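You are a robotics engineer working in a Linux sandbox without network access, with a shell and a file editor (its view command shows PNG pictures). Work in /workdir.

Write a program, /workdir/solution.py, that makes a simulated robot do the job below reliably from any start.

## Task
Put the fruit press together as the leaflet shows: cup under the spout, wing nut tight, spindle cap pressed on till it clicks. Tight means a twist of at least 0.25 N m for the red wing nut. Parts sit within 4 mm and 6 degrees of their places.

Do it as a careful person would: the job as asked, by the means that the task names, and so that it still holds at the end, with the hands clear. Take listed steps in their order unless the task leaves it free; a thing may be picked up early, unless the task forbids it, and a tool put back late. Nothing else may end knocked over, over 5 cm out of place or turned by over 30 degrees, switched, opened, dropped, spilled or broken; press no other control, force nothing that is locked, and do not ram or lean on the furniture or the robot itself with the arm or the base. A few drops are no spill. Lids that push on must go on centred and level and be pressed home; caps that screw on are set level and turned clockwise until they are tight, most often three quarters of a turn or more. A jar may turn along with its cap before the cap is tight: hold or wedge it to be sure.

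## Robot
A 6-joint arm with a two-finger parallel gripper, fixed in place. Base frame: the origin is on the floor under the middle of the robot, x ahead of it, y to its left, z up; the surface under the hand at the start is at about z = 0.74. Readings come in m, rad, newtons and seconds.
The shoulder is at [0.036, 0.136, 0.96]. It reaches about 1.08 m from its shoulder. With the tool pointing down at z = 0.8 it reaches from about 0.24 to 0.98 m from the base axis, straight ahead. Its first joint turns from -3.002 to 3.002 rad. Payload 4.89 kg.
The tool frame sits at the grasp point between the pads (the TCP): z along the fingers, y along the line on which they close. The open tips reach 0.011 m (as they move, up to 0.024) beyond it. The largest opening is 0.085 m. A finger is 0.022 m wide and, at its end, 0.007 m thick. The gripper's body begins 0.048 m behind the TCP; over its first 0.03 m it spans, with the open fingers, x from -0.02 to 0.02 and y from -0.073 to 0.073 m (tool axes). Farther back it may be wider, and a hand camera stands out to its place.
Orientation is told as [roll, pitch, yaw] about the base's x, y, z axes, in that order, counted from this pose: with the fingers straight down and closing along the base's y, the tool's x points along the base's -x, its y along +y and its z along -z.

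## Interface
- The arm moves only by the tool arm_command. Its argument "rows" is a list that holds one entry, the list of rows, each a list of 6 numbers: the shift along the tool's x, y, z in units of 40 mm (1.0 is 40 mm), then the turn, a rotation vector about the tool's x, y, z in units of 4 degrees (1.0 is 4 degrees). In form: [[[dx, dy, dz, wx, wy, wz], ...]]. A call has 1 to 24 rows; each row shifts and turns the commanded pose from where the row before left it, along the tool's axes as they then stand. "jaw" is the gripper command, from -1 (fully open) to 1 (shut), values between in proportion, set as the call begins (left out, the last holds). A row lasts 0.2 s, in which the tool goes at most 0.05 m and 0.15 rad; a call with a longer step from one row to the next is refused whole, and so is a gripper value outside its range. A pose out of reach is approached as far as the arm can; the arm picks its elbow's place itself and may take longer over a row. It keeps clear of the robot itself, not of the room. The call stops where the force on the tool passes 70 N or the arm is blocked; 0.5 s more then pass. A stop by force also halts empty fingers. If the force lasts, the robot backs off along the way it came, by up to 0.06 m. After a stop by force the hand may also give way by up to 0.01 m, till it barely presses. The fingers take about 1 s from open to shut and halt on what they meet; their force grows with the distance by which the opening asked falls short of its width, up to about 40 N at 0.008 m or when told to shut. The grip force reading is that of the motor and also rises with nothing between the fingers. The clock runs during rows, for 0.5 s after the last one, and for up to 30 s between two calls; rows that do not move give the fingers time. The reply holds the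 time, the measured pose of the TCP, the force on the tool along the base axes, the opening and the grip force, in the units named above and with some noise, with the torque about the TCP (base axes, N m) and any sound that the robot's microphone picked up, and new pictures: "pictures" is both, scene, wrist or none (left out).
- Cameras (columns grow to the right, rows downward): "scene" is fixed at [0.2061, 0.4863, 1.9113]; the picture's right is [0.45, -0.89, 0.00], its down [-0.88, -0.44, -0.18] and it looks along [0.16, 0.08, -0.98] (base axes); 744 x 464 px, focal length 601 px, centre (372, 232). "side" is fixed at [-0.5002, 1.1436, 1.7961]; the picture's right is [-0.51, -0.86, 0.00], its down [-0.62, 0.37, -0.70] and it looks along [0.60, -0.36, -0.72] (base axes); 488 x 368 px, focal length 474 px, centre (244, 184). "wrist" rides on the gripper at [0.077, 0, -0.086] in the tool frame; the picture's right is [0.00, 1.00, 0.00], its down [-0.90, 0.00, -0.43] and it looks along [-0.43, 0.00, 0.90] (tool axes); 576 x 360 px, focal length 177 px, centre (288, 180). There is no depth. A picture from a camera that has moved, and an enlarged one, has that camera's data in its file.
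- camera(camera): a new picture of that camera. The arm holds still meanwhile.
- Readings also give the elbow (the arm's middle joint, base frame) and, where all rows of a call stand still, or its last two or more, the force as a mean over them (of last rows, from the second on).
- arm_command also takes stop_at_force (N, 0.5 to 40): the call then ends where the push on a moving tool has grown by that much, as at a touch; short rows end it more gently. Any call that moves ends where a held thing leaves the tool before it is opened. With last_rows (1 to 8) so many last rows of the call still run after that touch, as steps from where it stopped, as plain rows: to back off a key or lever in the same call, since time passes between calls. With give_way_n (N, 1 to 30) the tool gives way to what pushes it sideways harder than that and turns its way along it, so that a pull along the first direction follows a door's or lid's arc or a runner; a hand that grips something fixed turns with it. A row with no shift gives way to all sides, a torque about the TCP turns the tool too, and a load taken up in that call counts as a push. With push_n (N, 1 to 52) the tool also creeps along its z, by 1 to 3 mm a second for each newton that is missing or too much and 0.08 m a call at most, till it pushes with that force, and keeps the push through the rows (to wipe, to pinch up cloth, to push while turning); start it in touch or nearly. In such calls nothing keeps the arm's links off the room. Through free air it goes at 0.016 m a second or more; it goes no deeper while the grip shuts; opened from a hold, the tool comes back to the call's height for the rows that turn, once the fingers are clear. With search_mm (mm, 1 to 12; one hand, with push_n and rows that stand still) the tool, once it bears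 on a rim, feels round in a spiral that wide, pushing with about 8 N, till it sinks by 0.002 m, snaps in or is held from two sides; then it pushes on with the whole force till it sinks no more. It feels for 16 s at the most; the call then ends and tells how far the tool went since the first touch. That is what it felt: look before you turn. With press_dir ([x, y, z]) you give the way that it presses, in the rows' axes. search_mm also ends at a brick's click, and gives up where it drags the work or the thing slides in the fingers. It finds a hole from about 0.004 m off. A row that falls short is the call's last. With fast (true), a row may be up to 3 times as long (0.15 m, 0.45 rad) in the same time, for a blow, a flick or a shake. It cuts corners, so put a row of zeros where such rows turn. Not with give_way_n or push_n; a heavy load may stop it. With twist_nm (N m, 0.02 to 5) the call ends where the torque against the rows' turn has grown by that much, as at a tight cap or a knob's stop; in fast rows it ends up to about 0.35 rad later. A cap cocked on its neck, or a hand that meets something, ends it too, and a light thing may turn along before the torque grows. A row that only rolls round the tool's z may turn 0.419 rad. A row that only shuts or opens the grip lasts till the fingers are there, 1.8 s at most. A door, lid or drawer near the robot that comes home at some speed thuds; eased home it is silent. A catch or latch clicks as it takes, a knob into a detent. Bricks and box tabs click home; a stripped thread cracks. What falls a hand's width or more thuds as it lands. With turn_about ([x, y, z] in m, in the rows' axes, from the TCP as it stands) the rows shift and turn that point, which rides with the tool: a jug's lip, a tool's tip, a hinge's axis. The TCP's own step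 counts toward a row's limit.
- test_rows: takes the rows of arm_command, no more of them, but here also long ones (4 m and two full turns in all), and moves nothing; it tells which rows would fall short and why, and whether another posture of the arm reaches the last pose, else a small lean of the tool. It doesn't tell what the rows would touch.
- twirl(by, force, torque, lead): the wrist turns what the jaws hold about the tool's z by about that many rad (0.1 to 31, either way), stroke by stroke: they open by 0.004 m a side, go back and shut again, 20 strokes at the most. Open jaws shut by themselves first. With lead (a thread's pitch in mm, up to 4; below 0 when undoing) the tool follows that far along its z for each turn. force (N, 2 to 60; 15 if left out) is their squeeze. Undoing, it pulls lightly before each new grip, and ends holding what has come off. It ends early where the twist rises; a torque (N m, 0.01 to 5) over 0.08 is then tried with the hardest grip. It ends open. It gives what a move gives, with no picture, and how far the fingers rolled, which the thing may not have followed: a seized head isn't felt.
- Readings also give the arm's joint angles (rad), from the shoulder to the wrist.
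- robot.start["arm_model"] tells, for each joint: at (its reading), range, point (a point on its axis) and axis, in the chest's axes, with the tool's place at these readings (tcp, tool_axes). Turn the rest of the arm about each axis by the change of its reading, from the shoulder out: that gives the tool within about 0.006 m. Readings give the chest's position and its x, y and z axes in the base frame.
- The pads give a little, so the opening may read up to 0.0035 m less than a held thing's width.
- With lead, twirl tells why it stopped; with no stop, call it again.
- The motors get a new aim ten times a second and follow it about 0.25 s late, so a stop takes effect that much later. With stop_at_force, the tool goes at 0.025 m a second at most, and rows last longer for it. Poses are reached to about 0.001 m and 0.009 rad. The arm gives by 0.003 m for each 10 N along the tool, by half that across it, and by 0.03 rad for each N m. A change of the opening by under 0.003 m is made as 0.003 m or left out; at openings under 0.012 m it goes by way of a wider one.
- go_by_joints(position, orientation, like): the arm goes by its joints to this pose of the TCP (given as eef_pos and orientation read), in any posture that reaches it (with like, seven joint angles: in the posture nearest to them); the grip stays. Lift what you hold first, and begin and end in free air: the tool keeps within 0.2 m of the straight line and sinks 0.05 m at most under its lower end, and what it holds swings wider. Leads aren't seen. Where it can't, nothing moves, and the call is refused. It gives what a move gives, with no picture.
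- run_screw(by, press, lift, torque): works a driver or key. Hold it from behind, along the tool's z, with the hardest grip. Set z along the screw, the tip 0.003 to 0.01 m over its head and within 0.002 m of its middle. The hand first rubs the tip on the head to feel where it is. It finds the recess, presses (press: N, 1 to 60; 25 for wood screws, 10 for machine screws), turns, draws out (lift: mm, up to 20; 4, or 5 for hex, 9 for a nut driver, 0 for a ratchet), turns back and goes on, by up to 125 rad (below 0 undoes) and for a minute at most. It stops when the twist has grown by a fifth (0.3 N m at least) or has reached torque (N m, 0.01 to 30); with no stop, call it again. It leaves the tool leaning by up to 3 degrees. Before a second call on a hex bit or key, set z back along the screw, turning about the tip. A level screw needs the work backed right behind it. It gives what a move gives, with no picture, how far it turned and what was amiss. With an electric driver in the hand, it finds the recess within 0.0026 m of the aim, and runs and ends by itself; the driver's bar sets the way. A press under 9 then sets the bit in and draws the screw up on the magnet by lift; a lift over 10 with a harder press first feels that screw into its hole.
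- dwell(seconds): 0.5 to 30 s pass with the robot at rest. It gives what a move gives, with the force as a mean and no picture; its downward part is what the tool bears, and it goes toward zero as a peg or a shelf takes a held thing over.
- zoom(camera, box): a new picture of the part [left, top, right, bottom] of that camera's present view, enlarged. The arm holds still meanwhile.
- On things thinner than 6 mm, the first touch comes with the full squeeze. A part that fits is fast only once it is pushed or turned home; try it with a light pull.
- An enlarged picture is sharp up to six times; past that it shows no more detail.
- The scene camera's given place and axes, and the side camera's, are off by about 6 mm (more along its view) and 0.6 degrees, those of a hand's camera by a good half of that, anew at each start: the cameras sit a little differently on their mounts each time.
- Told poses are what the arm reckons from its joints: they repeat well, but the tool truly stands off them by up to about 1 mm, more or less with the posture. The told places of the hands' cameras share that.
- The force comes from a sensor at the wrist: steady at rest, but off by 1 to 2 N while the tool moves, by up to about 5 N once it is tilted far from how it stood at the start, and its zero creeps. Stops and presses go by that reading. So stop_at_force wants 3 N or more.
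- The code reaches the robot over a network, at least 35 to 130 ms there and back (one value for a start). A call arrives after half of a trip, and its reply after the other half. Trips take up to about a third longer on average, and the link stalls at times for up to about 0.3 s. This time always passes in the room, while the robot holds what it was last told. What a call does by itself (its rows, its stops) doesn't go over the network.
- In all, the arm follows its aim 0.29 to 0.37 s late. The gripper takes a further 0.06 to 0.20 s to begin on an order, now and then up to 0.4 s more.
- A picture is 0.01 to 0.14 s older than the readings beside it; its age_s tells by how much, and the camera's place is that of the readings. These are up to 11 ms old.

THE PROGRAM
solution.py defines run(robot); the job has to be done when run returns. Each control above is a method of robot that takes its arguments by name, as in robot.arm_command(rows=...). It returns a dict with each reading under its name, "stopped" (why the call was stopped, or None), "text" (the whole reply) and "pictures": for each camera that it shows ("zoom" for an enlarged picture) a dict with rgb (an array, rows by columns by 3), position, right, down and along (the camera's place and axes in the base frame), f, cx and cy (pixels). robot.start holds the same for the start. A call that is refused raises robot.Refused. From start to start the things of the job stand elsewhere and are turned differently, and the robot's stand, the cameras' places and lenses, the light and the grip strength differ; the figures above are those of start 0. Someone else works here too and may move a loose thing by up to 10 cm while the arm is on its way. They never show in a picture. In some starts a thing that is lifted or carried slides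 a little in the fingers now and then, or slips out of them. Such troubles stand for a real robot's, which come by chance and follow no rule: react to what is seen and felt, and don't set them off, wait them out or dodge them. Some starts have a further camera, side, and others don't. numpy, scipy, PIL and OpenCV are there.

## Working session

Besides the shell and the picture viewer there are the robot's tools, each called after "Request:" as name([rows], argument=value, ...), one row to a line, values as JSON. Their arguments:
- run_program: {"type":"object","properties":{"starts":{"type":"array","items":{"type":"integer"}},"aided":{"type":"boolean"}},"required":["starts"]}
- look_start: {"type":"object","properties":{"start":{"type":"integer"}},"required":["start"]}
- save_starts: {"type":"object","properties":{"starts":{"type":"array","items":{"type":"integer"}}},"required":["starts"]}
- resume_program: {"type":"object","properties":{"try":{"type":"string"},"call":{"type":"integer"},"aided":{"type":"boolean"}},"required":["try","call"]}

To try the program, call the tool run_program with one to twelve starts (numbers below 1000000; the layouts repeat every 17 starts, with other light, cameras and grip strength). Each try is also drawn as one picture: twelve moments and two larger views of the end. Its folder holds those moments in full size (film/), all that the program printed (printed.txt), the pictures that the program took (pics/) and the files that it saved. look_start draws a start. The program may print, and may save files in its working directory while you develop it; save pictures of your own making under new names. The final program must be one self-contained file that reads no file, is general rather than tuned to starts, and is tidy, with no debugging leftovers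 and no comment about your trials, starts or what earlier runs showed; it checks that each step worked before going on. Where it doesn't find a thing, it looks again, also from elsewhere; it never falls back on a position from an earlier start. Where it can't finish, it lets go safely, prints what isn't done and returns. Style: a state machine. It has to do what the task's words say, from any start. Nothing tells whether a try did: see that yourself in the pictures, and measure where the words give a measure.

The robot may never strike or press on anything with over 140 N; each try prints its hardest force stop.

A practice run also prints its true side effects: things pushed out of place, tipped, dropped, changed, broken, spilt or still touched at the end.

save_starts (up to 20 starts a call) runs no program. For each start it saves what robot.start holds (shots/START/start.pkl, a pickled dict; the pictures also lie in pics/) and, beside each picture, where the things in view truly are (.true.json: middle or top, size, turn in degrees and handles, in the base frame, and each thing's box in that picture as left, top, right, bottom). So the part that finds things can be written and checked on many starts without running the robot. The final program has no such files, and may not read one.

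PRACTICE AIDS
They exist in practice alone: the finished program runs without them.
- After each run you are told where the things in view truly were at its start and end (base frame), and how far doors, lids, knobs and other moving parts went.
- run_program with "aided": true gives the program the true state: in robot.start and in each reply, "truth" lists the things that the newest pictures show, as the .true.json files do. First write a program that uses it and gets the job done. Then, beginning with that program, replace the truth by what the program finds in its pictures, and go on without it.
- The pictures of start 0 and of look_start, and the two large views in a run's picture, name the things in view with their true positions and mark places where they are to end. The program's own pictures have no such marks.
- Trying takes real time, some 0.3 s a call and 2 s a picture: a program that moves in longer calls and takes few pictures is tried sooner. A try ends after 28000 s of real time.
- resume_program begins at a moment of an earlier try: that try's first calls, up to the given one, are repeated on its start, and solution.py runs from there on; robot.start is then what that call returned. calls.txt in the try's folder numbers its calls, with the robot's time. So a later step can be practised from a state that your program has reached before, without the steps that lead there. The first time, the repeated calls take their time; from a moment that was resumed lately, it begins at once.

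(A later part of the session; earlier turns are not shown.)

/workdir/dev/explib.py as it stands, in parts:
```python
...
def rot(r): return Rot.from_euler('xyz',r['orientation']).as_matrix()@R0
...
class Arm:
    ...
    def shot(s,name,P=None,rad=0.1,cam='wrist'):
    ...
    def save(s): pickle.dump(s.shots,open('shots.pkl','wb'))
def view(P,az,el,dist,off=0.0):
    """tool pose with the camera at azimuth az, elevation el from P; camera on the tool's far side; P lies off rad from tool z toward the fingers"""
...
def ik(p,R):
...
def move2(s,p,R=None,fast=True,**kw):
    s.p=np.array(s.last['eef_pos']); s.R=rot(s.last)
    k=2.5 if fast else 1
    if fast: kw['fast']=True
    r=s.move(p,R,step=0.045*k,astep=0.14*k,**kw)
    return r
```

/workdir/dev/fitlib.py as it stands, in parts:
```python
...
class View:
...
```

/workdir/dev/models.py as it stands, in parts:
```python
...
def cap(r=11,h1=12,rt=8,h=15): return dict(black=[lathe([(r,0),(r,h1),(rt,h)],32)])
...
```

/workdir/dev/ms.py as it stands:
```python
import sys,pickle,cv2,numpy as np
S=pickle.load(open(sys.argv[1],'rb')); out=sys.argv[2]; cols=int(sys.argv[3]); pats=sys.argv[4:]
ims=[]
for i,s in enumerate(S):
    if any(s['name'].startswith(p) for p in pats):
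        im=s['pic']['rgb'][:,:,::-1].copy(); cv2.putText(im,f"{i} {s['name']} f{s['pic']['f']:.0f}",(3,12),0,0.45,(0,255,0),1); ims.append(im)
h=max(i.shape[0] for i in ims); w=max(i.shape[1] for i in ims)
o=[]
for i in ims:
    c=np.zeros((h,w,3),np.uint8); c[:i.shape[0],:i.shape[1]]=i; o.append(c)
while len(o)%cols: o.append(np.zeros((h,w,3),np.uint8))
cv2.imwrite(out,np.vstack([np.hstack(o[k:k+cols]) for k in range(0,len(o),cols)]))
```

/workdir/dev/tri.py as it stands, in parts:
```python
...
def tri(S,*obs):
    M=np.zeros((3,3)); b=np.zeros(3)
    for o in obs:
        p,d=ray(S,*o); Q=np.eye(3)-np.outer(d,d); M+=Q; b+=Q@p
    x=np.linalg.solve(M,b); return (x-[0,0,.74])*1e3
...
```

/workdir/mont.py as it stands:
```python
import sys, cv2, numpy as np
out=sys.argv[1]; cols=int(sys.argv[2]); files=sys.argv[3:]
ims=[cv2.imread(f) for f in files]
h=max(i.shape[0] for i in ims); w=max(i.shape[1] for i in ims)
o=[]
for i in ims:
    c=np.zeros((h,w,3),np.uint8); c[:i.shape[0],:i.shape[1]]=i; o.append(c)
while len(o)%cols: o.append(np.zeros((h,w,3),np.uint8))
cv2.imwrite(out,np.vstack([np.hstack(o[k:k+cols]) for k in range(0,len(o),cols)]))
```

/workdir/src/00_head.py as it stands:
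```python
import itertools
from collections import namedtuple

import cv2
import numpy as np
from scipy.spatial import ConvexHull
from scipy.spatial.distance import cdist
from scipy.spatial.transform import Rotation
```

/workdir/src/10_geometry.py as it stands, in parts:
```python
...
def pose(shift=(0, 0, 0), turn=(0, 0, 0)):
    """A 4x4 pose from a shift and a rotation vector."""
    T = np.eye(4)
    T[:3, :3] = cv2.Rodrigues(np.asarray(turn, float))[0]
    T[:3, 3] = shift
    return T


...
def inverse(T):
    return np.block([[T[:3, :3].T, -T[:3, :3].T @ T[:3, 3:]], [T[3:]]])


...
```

View /workdir/pics/m1.png

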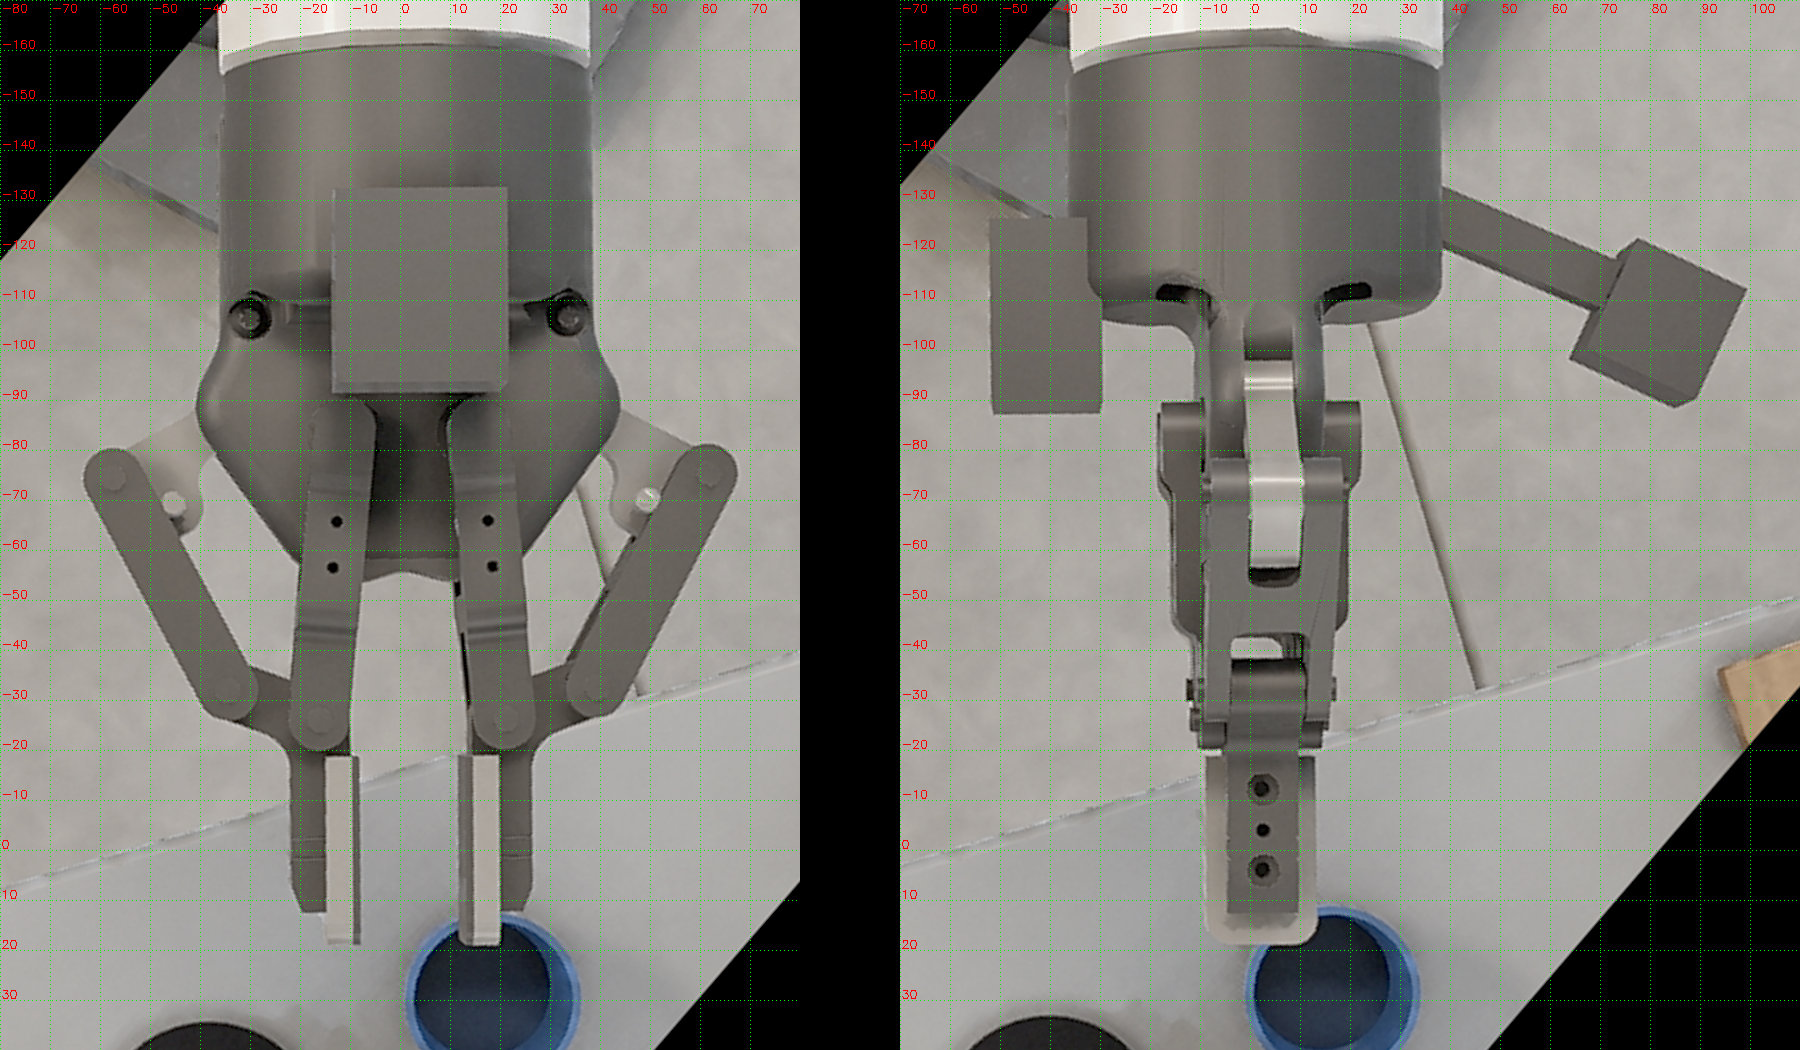

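```bash
cd /workdir; cat > dev/e3.py <<'E'
def run(robot):
    a=Arm(robot)
    c=robot.start['pictures']['scene']
    def at(u,v,z):
        d=c['along']+c['right']*(u-c['cx'])/c['f']+c['down']*(v-c['cy'])/c['f']
        return c['position']+d*(z-c['position'][2])/d[2]
    for n,b in (('above',[420,112,476,152]),('done',[355,95,420,140]),('s7',[368,55,432,100]),('s4',[455,15,520,65]),('s6',[315,38,375,85])):
        r=robot.zoom(camera='scene',box=b); a.shots.append(dict(name=n,pic=r['pictures']['zoom'],cam='scene'))
    P=at(390,70,.85); print(P)
    for az,el in ((-135,45),(-165,40),(-105,40)):
        p,R=view(P,az,el,.42,5); print(ik(p,R))
        move2(a,[a.p[0],a.p[1],1.15],rot(a.last)); move2(a,p,R,hold=1)
        a.shot(f'leaf{az}',P,.3)
        if az==-135: a.shot('wabove',at(448,132,.775),.05)
    a.save()
E
cat dev/explib.py dev/e3.py > solution.py
```

```text
(no output)
```

Request:
run_program(starts=[3])

```text
start 3: the program ran to its end; ended at 8 s after 15 calls; force stops 0; side effects: none; picture: runs/005_start3/film.png
truly, at the start (base frame, m): press stand middle [0.502, 0.671, 0.845], turned -86.0 degrees; blue juice cup middle [0.464, 0.444, 0.766], turned -51.0 degrees; white juice pan middle [0.29, 0.938, 0.751], turned -40.0 degrees; hoop cage middle [0.222, 0.714, 0.773], turned 138.0 degrees; stave middle [0.679, 0.58, 0.792], turned -47.0 degrees; stave middle [0.709, 0.547, 0.792], turned -47.0 degrees; stave middle [0.74, 0.514, 0.792], turned -47.0 degrees; stave middle [0.77, 0.481, 0.792], turned -47.0 degrees; stave middle [0.801, 0.448, 0.792], turned -47.0 degrees; stave middle [0.714, 0.612, 0.792], turned -47.0 degrees; stave middle [0.745, 0.579, 0.792], turned -47.0 degrees; stave middle [0.775,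 0.546, 0.792], turned -47.0 degrees; stave middle [0.806, 0.513, 0.792], turned -47.0 degrees; stave middle [0.836, 0.48, 0.792], turned -47.0 degrees; half-round pressing board middle [0.623, 0.481, 0.761], turned -60.0 degrees; pressing block middle [0.671, 0.185, 0.759], turned -117.0 degrees
truly, at the end (base frame, m): press stand middle [0.502, 0.671, 0.845], turned -86.0 degrees; blue juice cup middle [0.464, 0.444, 0.766], turned -51.0 degrees; white juice pan middle [0.29, 0.938, 0.751], turned -40.0 degrees; hoop cage middle [0.222, 0.714, 0.773], turned 138.0 degrees; stave middle [0.679, 0.58, 0.792], turned -47.0 degrees; stave middle [0.709, 0.547, 0.792], turned -47.0 degrees; stave middle [0.74, 0.514, 0.792], turned -47.0 degrees; stave middle [0.77, 0.481, 0.792], turned -47.0 degrees; stave middle [0.801, 0.448, 0.792], turned -47.0 degrees; stave middle [0.714, 0.612, 0.792], turned -47.0 degrees; stave middle [0.745, 0.579, 0.792], turned -47.0 degrees; stave middle [0.775, 0.546, 0.792], turned -47.0 degrees; stave middle [0.806, 0.513, 0.792], turned -47.0 degrees; stave middle [0.836, 0.48, 0.792], turned -47.0 degrees; half-round pressing board middle [0.623, 0.481, 0.761], turned -60.0 degrees; pressing block middle [0.671, 0.185, 0.759], turned -117.0 degrees
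[0.72074106 0.85586169 0.85      ]
(np.float64(0.7908047597349523), np.float64(0.7199947643096887), np.float64(0.004141709754545993))
(np.float64(1.03315694995214), np.float64(0.7691239089506076), np.float64(0.6023036695856031))
(np.float64(0.5369811844062913), np.float64(0.7059456084501957), np.float64(-0.6029185990085648))
```

```bash
cd /workdir; python3 dev/ms.py runs/005_start3/shots.pkl pics/m1.png 3 above done s wabove leaf
```

```text
(no output)
```

View /workdir/pics/m1.png

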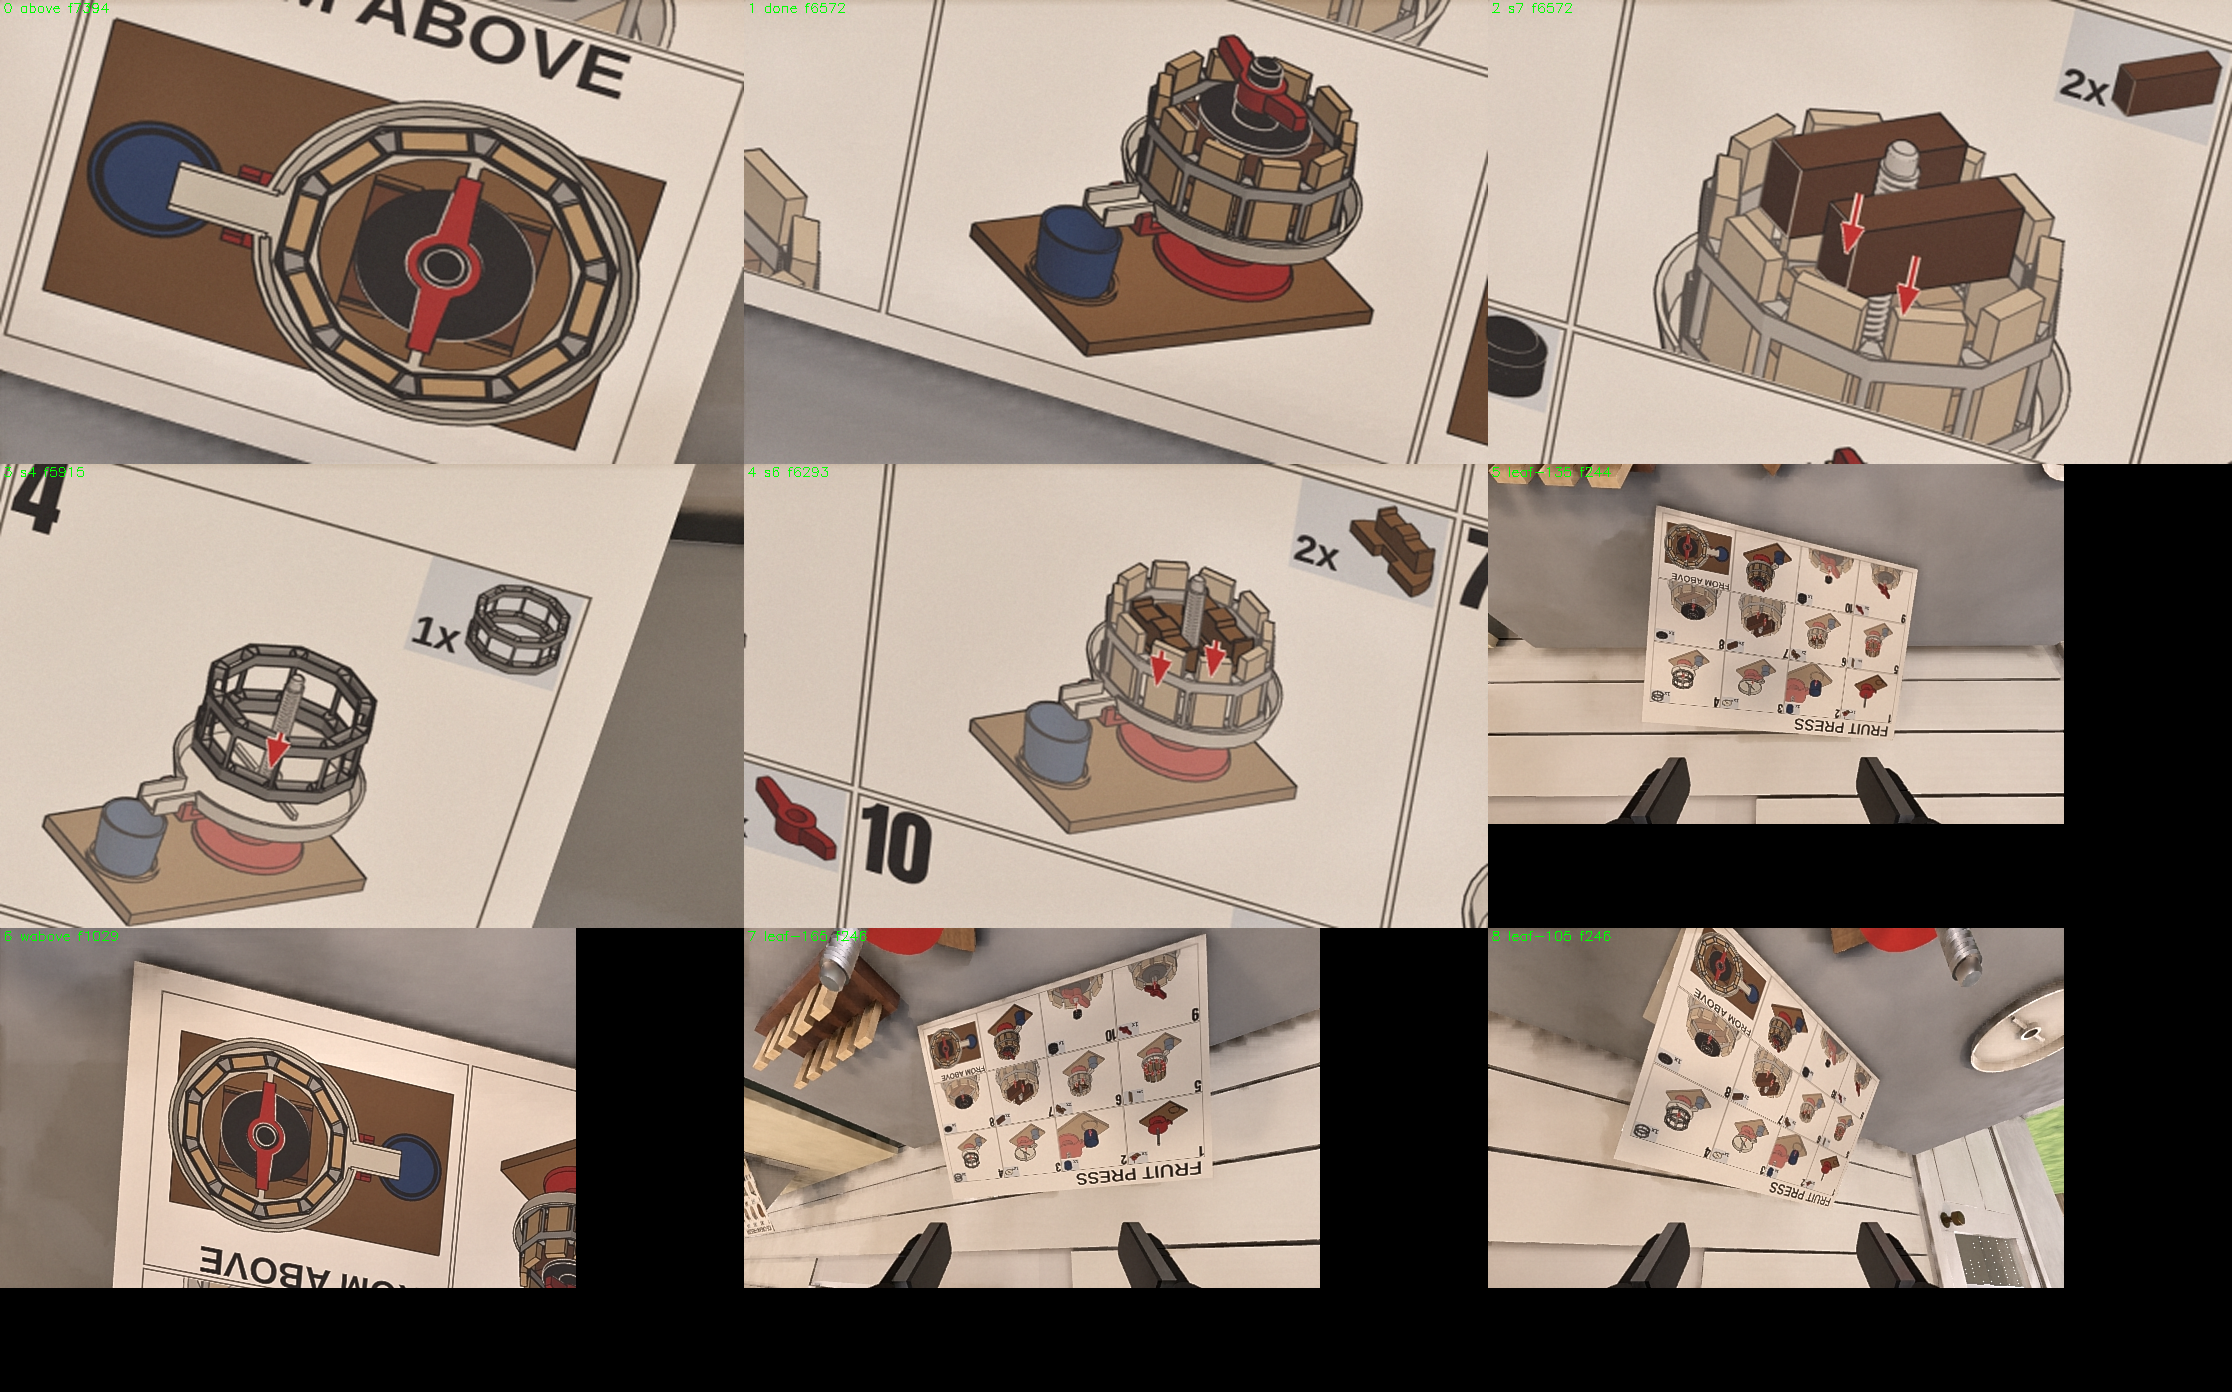

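```bash
cd /workdir; cat > dev/t2.py <<'E'
exec(open('dev/tri.py').read().split("if __name__")[0])
C=pickle.load(open('runs/005_start3/shots.pkl','rb'))
BR=tri(C,(5,169,43),(7,174,97));BL=tri(C,(5,429,106),(7,462,7),(8,392,151));TR=tri(C,(5,154,258),(7,207,271),(8,127,230));TL=tri(C,(5,406,276),(7,468,249),(8,337,284))
print(BR,BL,TR,TL,np.linalg.norm(BR-BL),np.linalg.norm(TR-TL),np.linalg.norm(TR-BR),np.linalg.norm(TL-BL),np.linalg.norm((TL-BL)[:2]))
E
python3 dev/t2.py
```

```text
[754.8 662.5   6.8] [ 533.1 1015.9    8.2] [869.7 737.3 271.1] [ 667.4 1109.   264.2] 417.16947879621085 423.2334044368658 297.77190642861075 303.6990540001996 163.3951656593266
```

Request:
save_starts(starts=[17,18,19,20,21,22,23,24,25,26,27,28,29,30,31,32,33,39,48,56])

```text
shots/17: start.pkl, pics/000_scene.true.json, pics/000_wrist.true.json, pics/000_side.true.json
shots/18: start.pkl, pics/000_scene.true.json, pics/000_wrist.true.json, pics/000_side.true.json
shots/19: start.pkl, pics/000_scene.true.json, pics/000_wrist.true.json, pics/000_side.true.json
shots/20: start.pkl, pics/000_scene.true.json, pics/000_wrist.true.json, pics/000_side.true.json
shots/21: start.pkl, pics/000_scene.true.json, pics/000_wrist.true.json, pics/000_side.true.json
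shots/22: start.pkl, pics/000_scene.true.json, pics/000_wrist.true.json, pics/000_side.true.json
shots/23: start.pkl, pics/000_scene.true.json, pics/000_wrist.true.json, pics/000_side.true.json
shots/24: start.pkl, pics/000_scene.true.json, pics/000_wrist.true.json, pics/000_side.true.json
shots/25: start.pkl, pics/000_scene.true.json, pics/000_wrist.true.json, pics/000_side.true.json
shots/26: start.pkl, pics/000_scene.true.json, pics/000_wrist.true.json, pics/000_side.true.json
shots/27: start.pkl, pics/000_scene.true.json, pics/000_wrist.true.json, pics/000_side.true.json
shots/28: start.pkl, pics/000_scene.true.json, pics/000_wrist.true.json, pics/000_side.true.json
shots/29: start.pkl, pics/000_scene.true.json, pics/000_wrist.true.json, pics/000_side.true.json
shots/30: start.pkl, pics/000_scene.true.json, pics/000_wrist.true.json, pics/000_side.true.json
shots/31: start.pkl, pics/000_scene.true.json, pics/000_wrist.true.json, pics/000_side.true.json
shots/32: start.pkl, pics/000_scene.true.json, pics/000_wrist.true.json, pics/000_side.true.json
shots/33: start.pkl, pics/000_scene.true.json, pics/000_wrist.true.json, pics/000_side.true.json
shots/39: start.pkl, pics/000_scene.true.json, pics/000_wrist.true.json, pics/000_side.true.json
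shots/48: start.pkl, pics/000_scene.true.json, pics/000_wrist.true.json, pics/000_side.true.json
shots/56: start.pkl, pics/000_scene.true.json, pics/000_wrist.true.json, pics/000_side.true.json
```

```bash
cd /workdir; python3 -c "
import json,pickle,numpy as np
for i in [0,17,1,18,5,22,39,56,14,31,48,16,33]:
    t=json.load(open(f'shots/{i}/pics/000_scene.true.json'))['things']
    s=pickle.load(open(f'shots/{i}/start.pkl','rb'))
    print(i,s['eef_pos'],list(s['pictures']),np.round(s['pictures']['scene']['position'],2),s['pictures']['scene']['f'],[(x['name'][-5:],x['centre'][:2],x['yaw']) for x in t if x['name'][-5:] in('stand','e pan','block')])
"; python3 mont.py pics/m1.png 4 $(for i in 17 18 19 20 21 22 23 24 25 26 27 28 29 30 31 32; do echo shots/$i/pics/000_scene.png; done); python3 -c "
import cv2; im=cv2.imread('/workdir/pics/m1.png'); cv2.imwrite('/workdir/pics/m1.png',cv2.resize(im,None,fx=.6,fy=.6,interpolation=cv2.INTER_AREA))"
```

```text
0 [0.5174, 0.2166, 1.0151] ['scene', 'wrist', 'side'] [0.21 0.49 1.91] 601.4 [('stand', [0.318, 0.685], 45.0), ('e pan', [0.189, 0.947], -48.0), ('block', [0.676, 0.231], 55.0)]
17 [0.4465, 0.1895, 1.0737] ['scene', 'wrist', 'side'] [0.11 0.42 1.88] 607.8 [('stand', [0.318, 0.685], 45.0), ('e pan', [0.189, 0.947], -48.0), ('block', [0.676, 0.231], 55.0)]
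1 [0.5126, 0.3255, 1.0531] ['scene', 'wrist', 'side'] [0.   0.53 1.89] 381.9 [('stand', [0.364, 0.713], 142.0), ('e pan', [0.181, 0.973], -166.0), ('block', [0.477, 0.318], -127.0)]
18 [0.4437, 0.2098, 1.0718] ['scene', 'wrist', 'side'] [-0.05  0.51  1.87] 406.9 [('stand', [0.364, 0.713], 142.0), ('e pan', [0.181, 0.972], -166.0), ('block', [0.477, 0.318], -127.0)]
5 [0.2343, 0.3821, 1.0081] ['scene', 'wrist', 'side'] [0.54 0.28 1.85] 580.6 [('stand', [0.44, 0.716], 146.0), ('e pan', [0.341, 0.971], -126.0), ('block', [0.877, 0.607], -121.0)]
22 [0.0312, 0.6335, 1.0494] ['scene', 'wrist', 'side'] [0.52 0.54 1.9 ] 569.9 [('stand', [0.44, 0.716], 146.0), ('e pan', [0.341, 0.971], -126.0), ('block', [0.877, 0.607], -121.0)]
39 [0.1471, 0.4308, 1.0529] ['scene', 'wrist', 'side'] [0.57 0.26 1.84] 538.3 [('stand', [0.44, 0.716], 146.0), ('e pan', [0.341, 0.971], -126.0), ('block', [0.877, 0.607], -121.0)]
56 [0.4027, 0.3665, 1.0285] ['scene', 'wrist', 'side'] [0.61 0.26 1.83] 556.5 [('stand', [0.44, 0.716], 146.0), ('e pan', [0.341, 0.971], -126.0), ('block', [0.877, 0.607], -121.0)]
14 [0.3798, 0.3773, 1.0402] ['scene', 'wrist', 'side'] [0.18 0.52 1.88] 505.5 [('stand', [0.549, 0.648], -44.0), ('e pan', [0.158, 0.907], -29.0), ('block', [0.95, 0.495], 41.0)]
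31 [0.4191, 0.4849, 1.0217] ['scene', 'wrist', 'side'] [0.41 0.4  1.9 ] 626.6 [('stand', [0.549, 0.648], -44.0), ('e pan', [0.158, 0.907], -29.0), ('block', [0.95, 0.496], 41.0)]
48 [0.2896, 0.5637, 1.0983] ['scene', 'wrist', 'side'] [0.5  0.31 1.87] 584.9 [('stand', [0.549, 0.648], -44.0), ('e pan', [0.158, 0.907], -29.0), ('block', [0.95, 0.495], 41.0)]
16 [0.5561, 0.0692, 1.0997] ['scene', 'wrist', 'side'] [0.35 0.34 1.9 ] 583.9 [('stand', [0.494, 0.693], 118.0), ('e pan', [0.284, 0.941], 33.0), ('block', [0.646, 0.276], 3.0)]
33 [0.4922, 0.1424, 1.087] ['scene', 'wrist', 'side'] [0.33 0.42 1.91] 637.4 [('stand', [0.494, 0.693], 118.0), ('e pan', [0.285, 0.941], 33.0), ('block', [0.646, 0.276], 3.0)]
```

View /workdir/pics/m1.png

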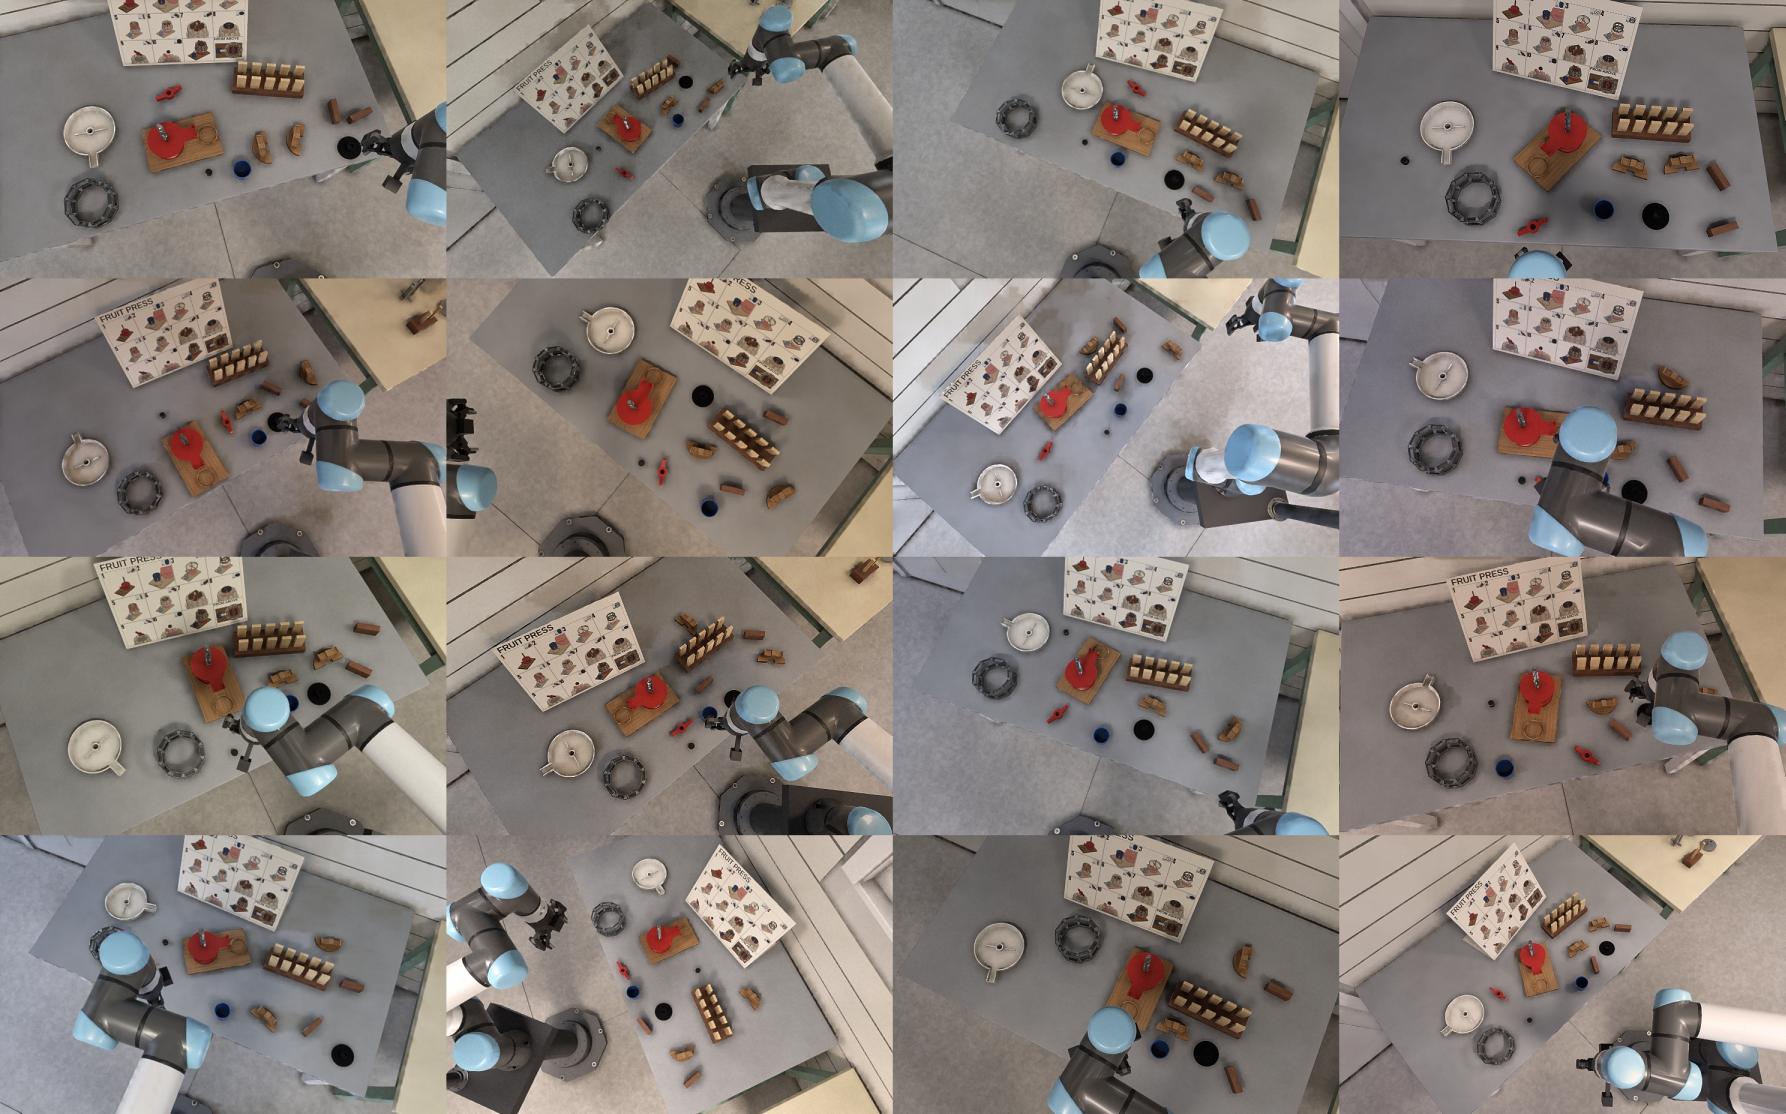

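```bash
cd /workdir
cat > dev/c1.py <<'E'
exec(open('dev/fitlib.py').read())
import glob,json
R0=np.diag([-1.,1,-1]); M=[];M2=[]
for f in glob.glob('shots/*/start.pkl'):
    s=pickle.load(open(f,'rb')); v=View(s['pictures']['wrist'])
    T=np.eye(4); T[:3,:3]=Rotation.from_euler('xyz',s['orientation']).as_matrix()@R0; T[:3,3]=np.array(s['eef_pos'])*1e3
    m=inverse(T)@v.T; M.append(np.r_[m[:3,3],1e3*m[:3,2],1e3*m[:3,0]])
    a=s['arm_model']; T[:3,:3]=np.array(a['tool_axes']).T; T[:3,3]=(np.array(a['tcp'])+s['chest position'])*1e3
    m=inverse(T)@v.T; M2.append(np.r_[m[:3,3],1e3*m[:3,2],1e3*m[:3,0]])
for m in (M,M2): print(np.mean(m,0),np.std(m,0))
for r in ('003_start7','004_start4'):
    S=pickle.load(open(f'runs/{r}/shots.pkl','rb')); M=[]
    for s in S:
        if s['cam']!='wrist': continue
        T=np.eye(4); T[:3,:3]=s['R']; T[:3,3]=np.array(s['p'])*1e3
        m=inverse(T)@View(s['pic']).T; M.append(np.r_[m[:3,3],1e3*m[:3,2],1e3*m[:3,0]])
    print(np.mean(M,0),np.std(M,0)); print(np.array(M)[:7])
E
python3 dev/c1.py
```

```text
[  76.7     0.04  -85.99 -430.28    0.11  902.7     0.27 1000.      0.01] [0.57 0.61 0.24 0.89 0.84 0.42 1.07 0.   0.94]
[  76.72    0.14  -85.97 -430.31    0.13  902.68    0.2  1000.     -0.05] [0.53 0.61 0.23 0.74 0.88 0.35 0.9  0.   0.93]
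[  76.67   -0.36  -85.93 -429.56   -0.08  903.03    0.89 1000.      0.51] [0.35 0.44 0.26 1.32 1.18 0.63 0.78 0.   1.31]
[[  76.45   -0.27  -86.37 -428.54   -1.96  903.52    0.37 1000.      2.34]
 [  76.57   -0.71  -85.92 -429.33   -0.13  903.15    1.23 1000.      0.73]
 [  77.37   -0.6   -86.19 -429.45    1.19  903.09    0.62 1000.     -1.02]
 [  76.23   -0.02  -85.5  -431.19    0.18  902.26    1.29 1000.      0.42]
 [  76.13   -0.41  -85.95 -429.51   -1.82  903.06    0.44 1000.      2.22]
 [  76.47   -0.57  -86.16 -428.89   -0.32  903.35    1.18 1000.      0.91]
 [  77.15   -0.46  -86.19 -428.39   -0.18  903.59    0.51 1000.      0.43]]
[  76.44    0.35  -85.85 -431.05    0.43  902.33   -0.21 1000.     -0.57] [0.43 0.44 0.29 1.24 0.87 0.59 1.43 0.   1.03]
[[  75.76    0.19  -86.08 -429.92   -0.62  902.86    1.48 1000.      1.39]
 [  75.61    0.16  -85.89 -429.14   -0.89  903.24    1.64 1000.      1.77]
 [  75.71    0.11  -85.98 -429.21   -0.97  903.2     1.7  1000.      1.88]
 [  75.84    0.27  -85.66 -430.16    1.28  902.75   -0.12 1000.     -1.47]
 [  75.79    0.27  -85.74 -429.31    1.11  903.16   -0.19 1000.     -1.32]
 [  75.74    0.27  -85.83 -428.75    1.05  903.42   -0.27 1000.     -1.28]
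 [  76.54   -0.35  -85.55 -431.23    0.11  902.24    1.73 1000.      0.7 ]]
```

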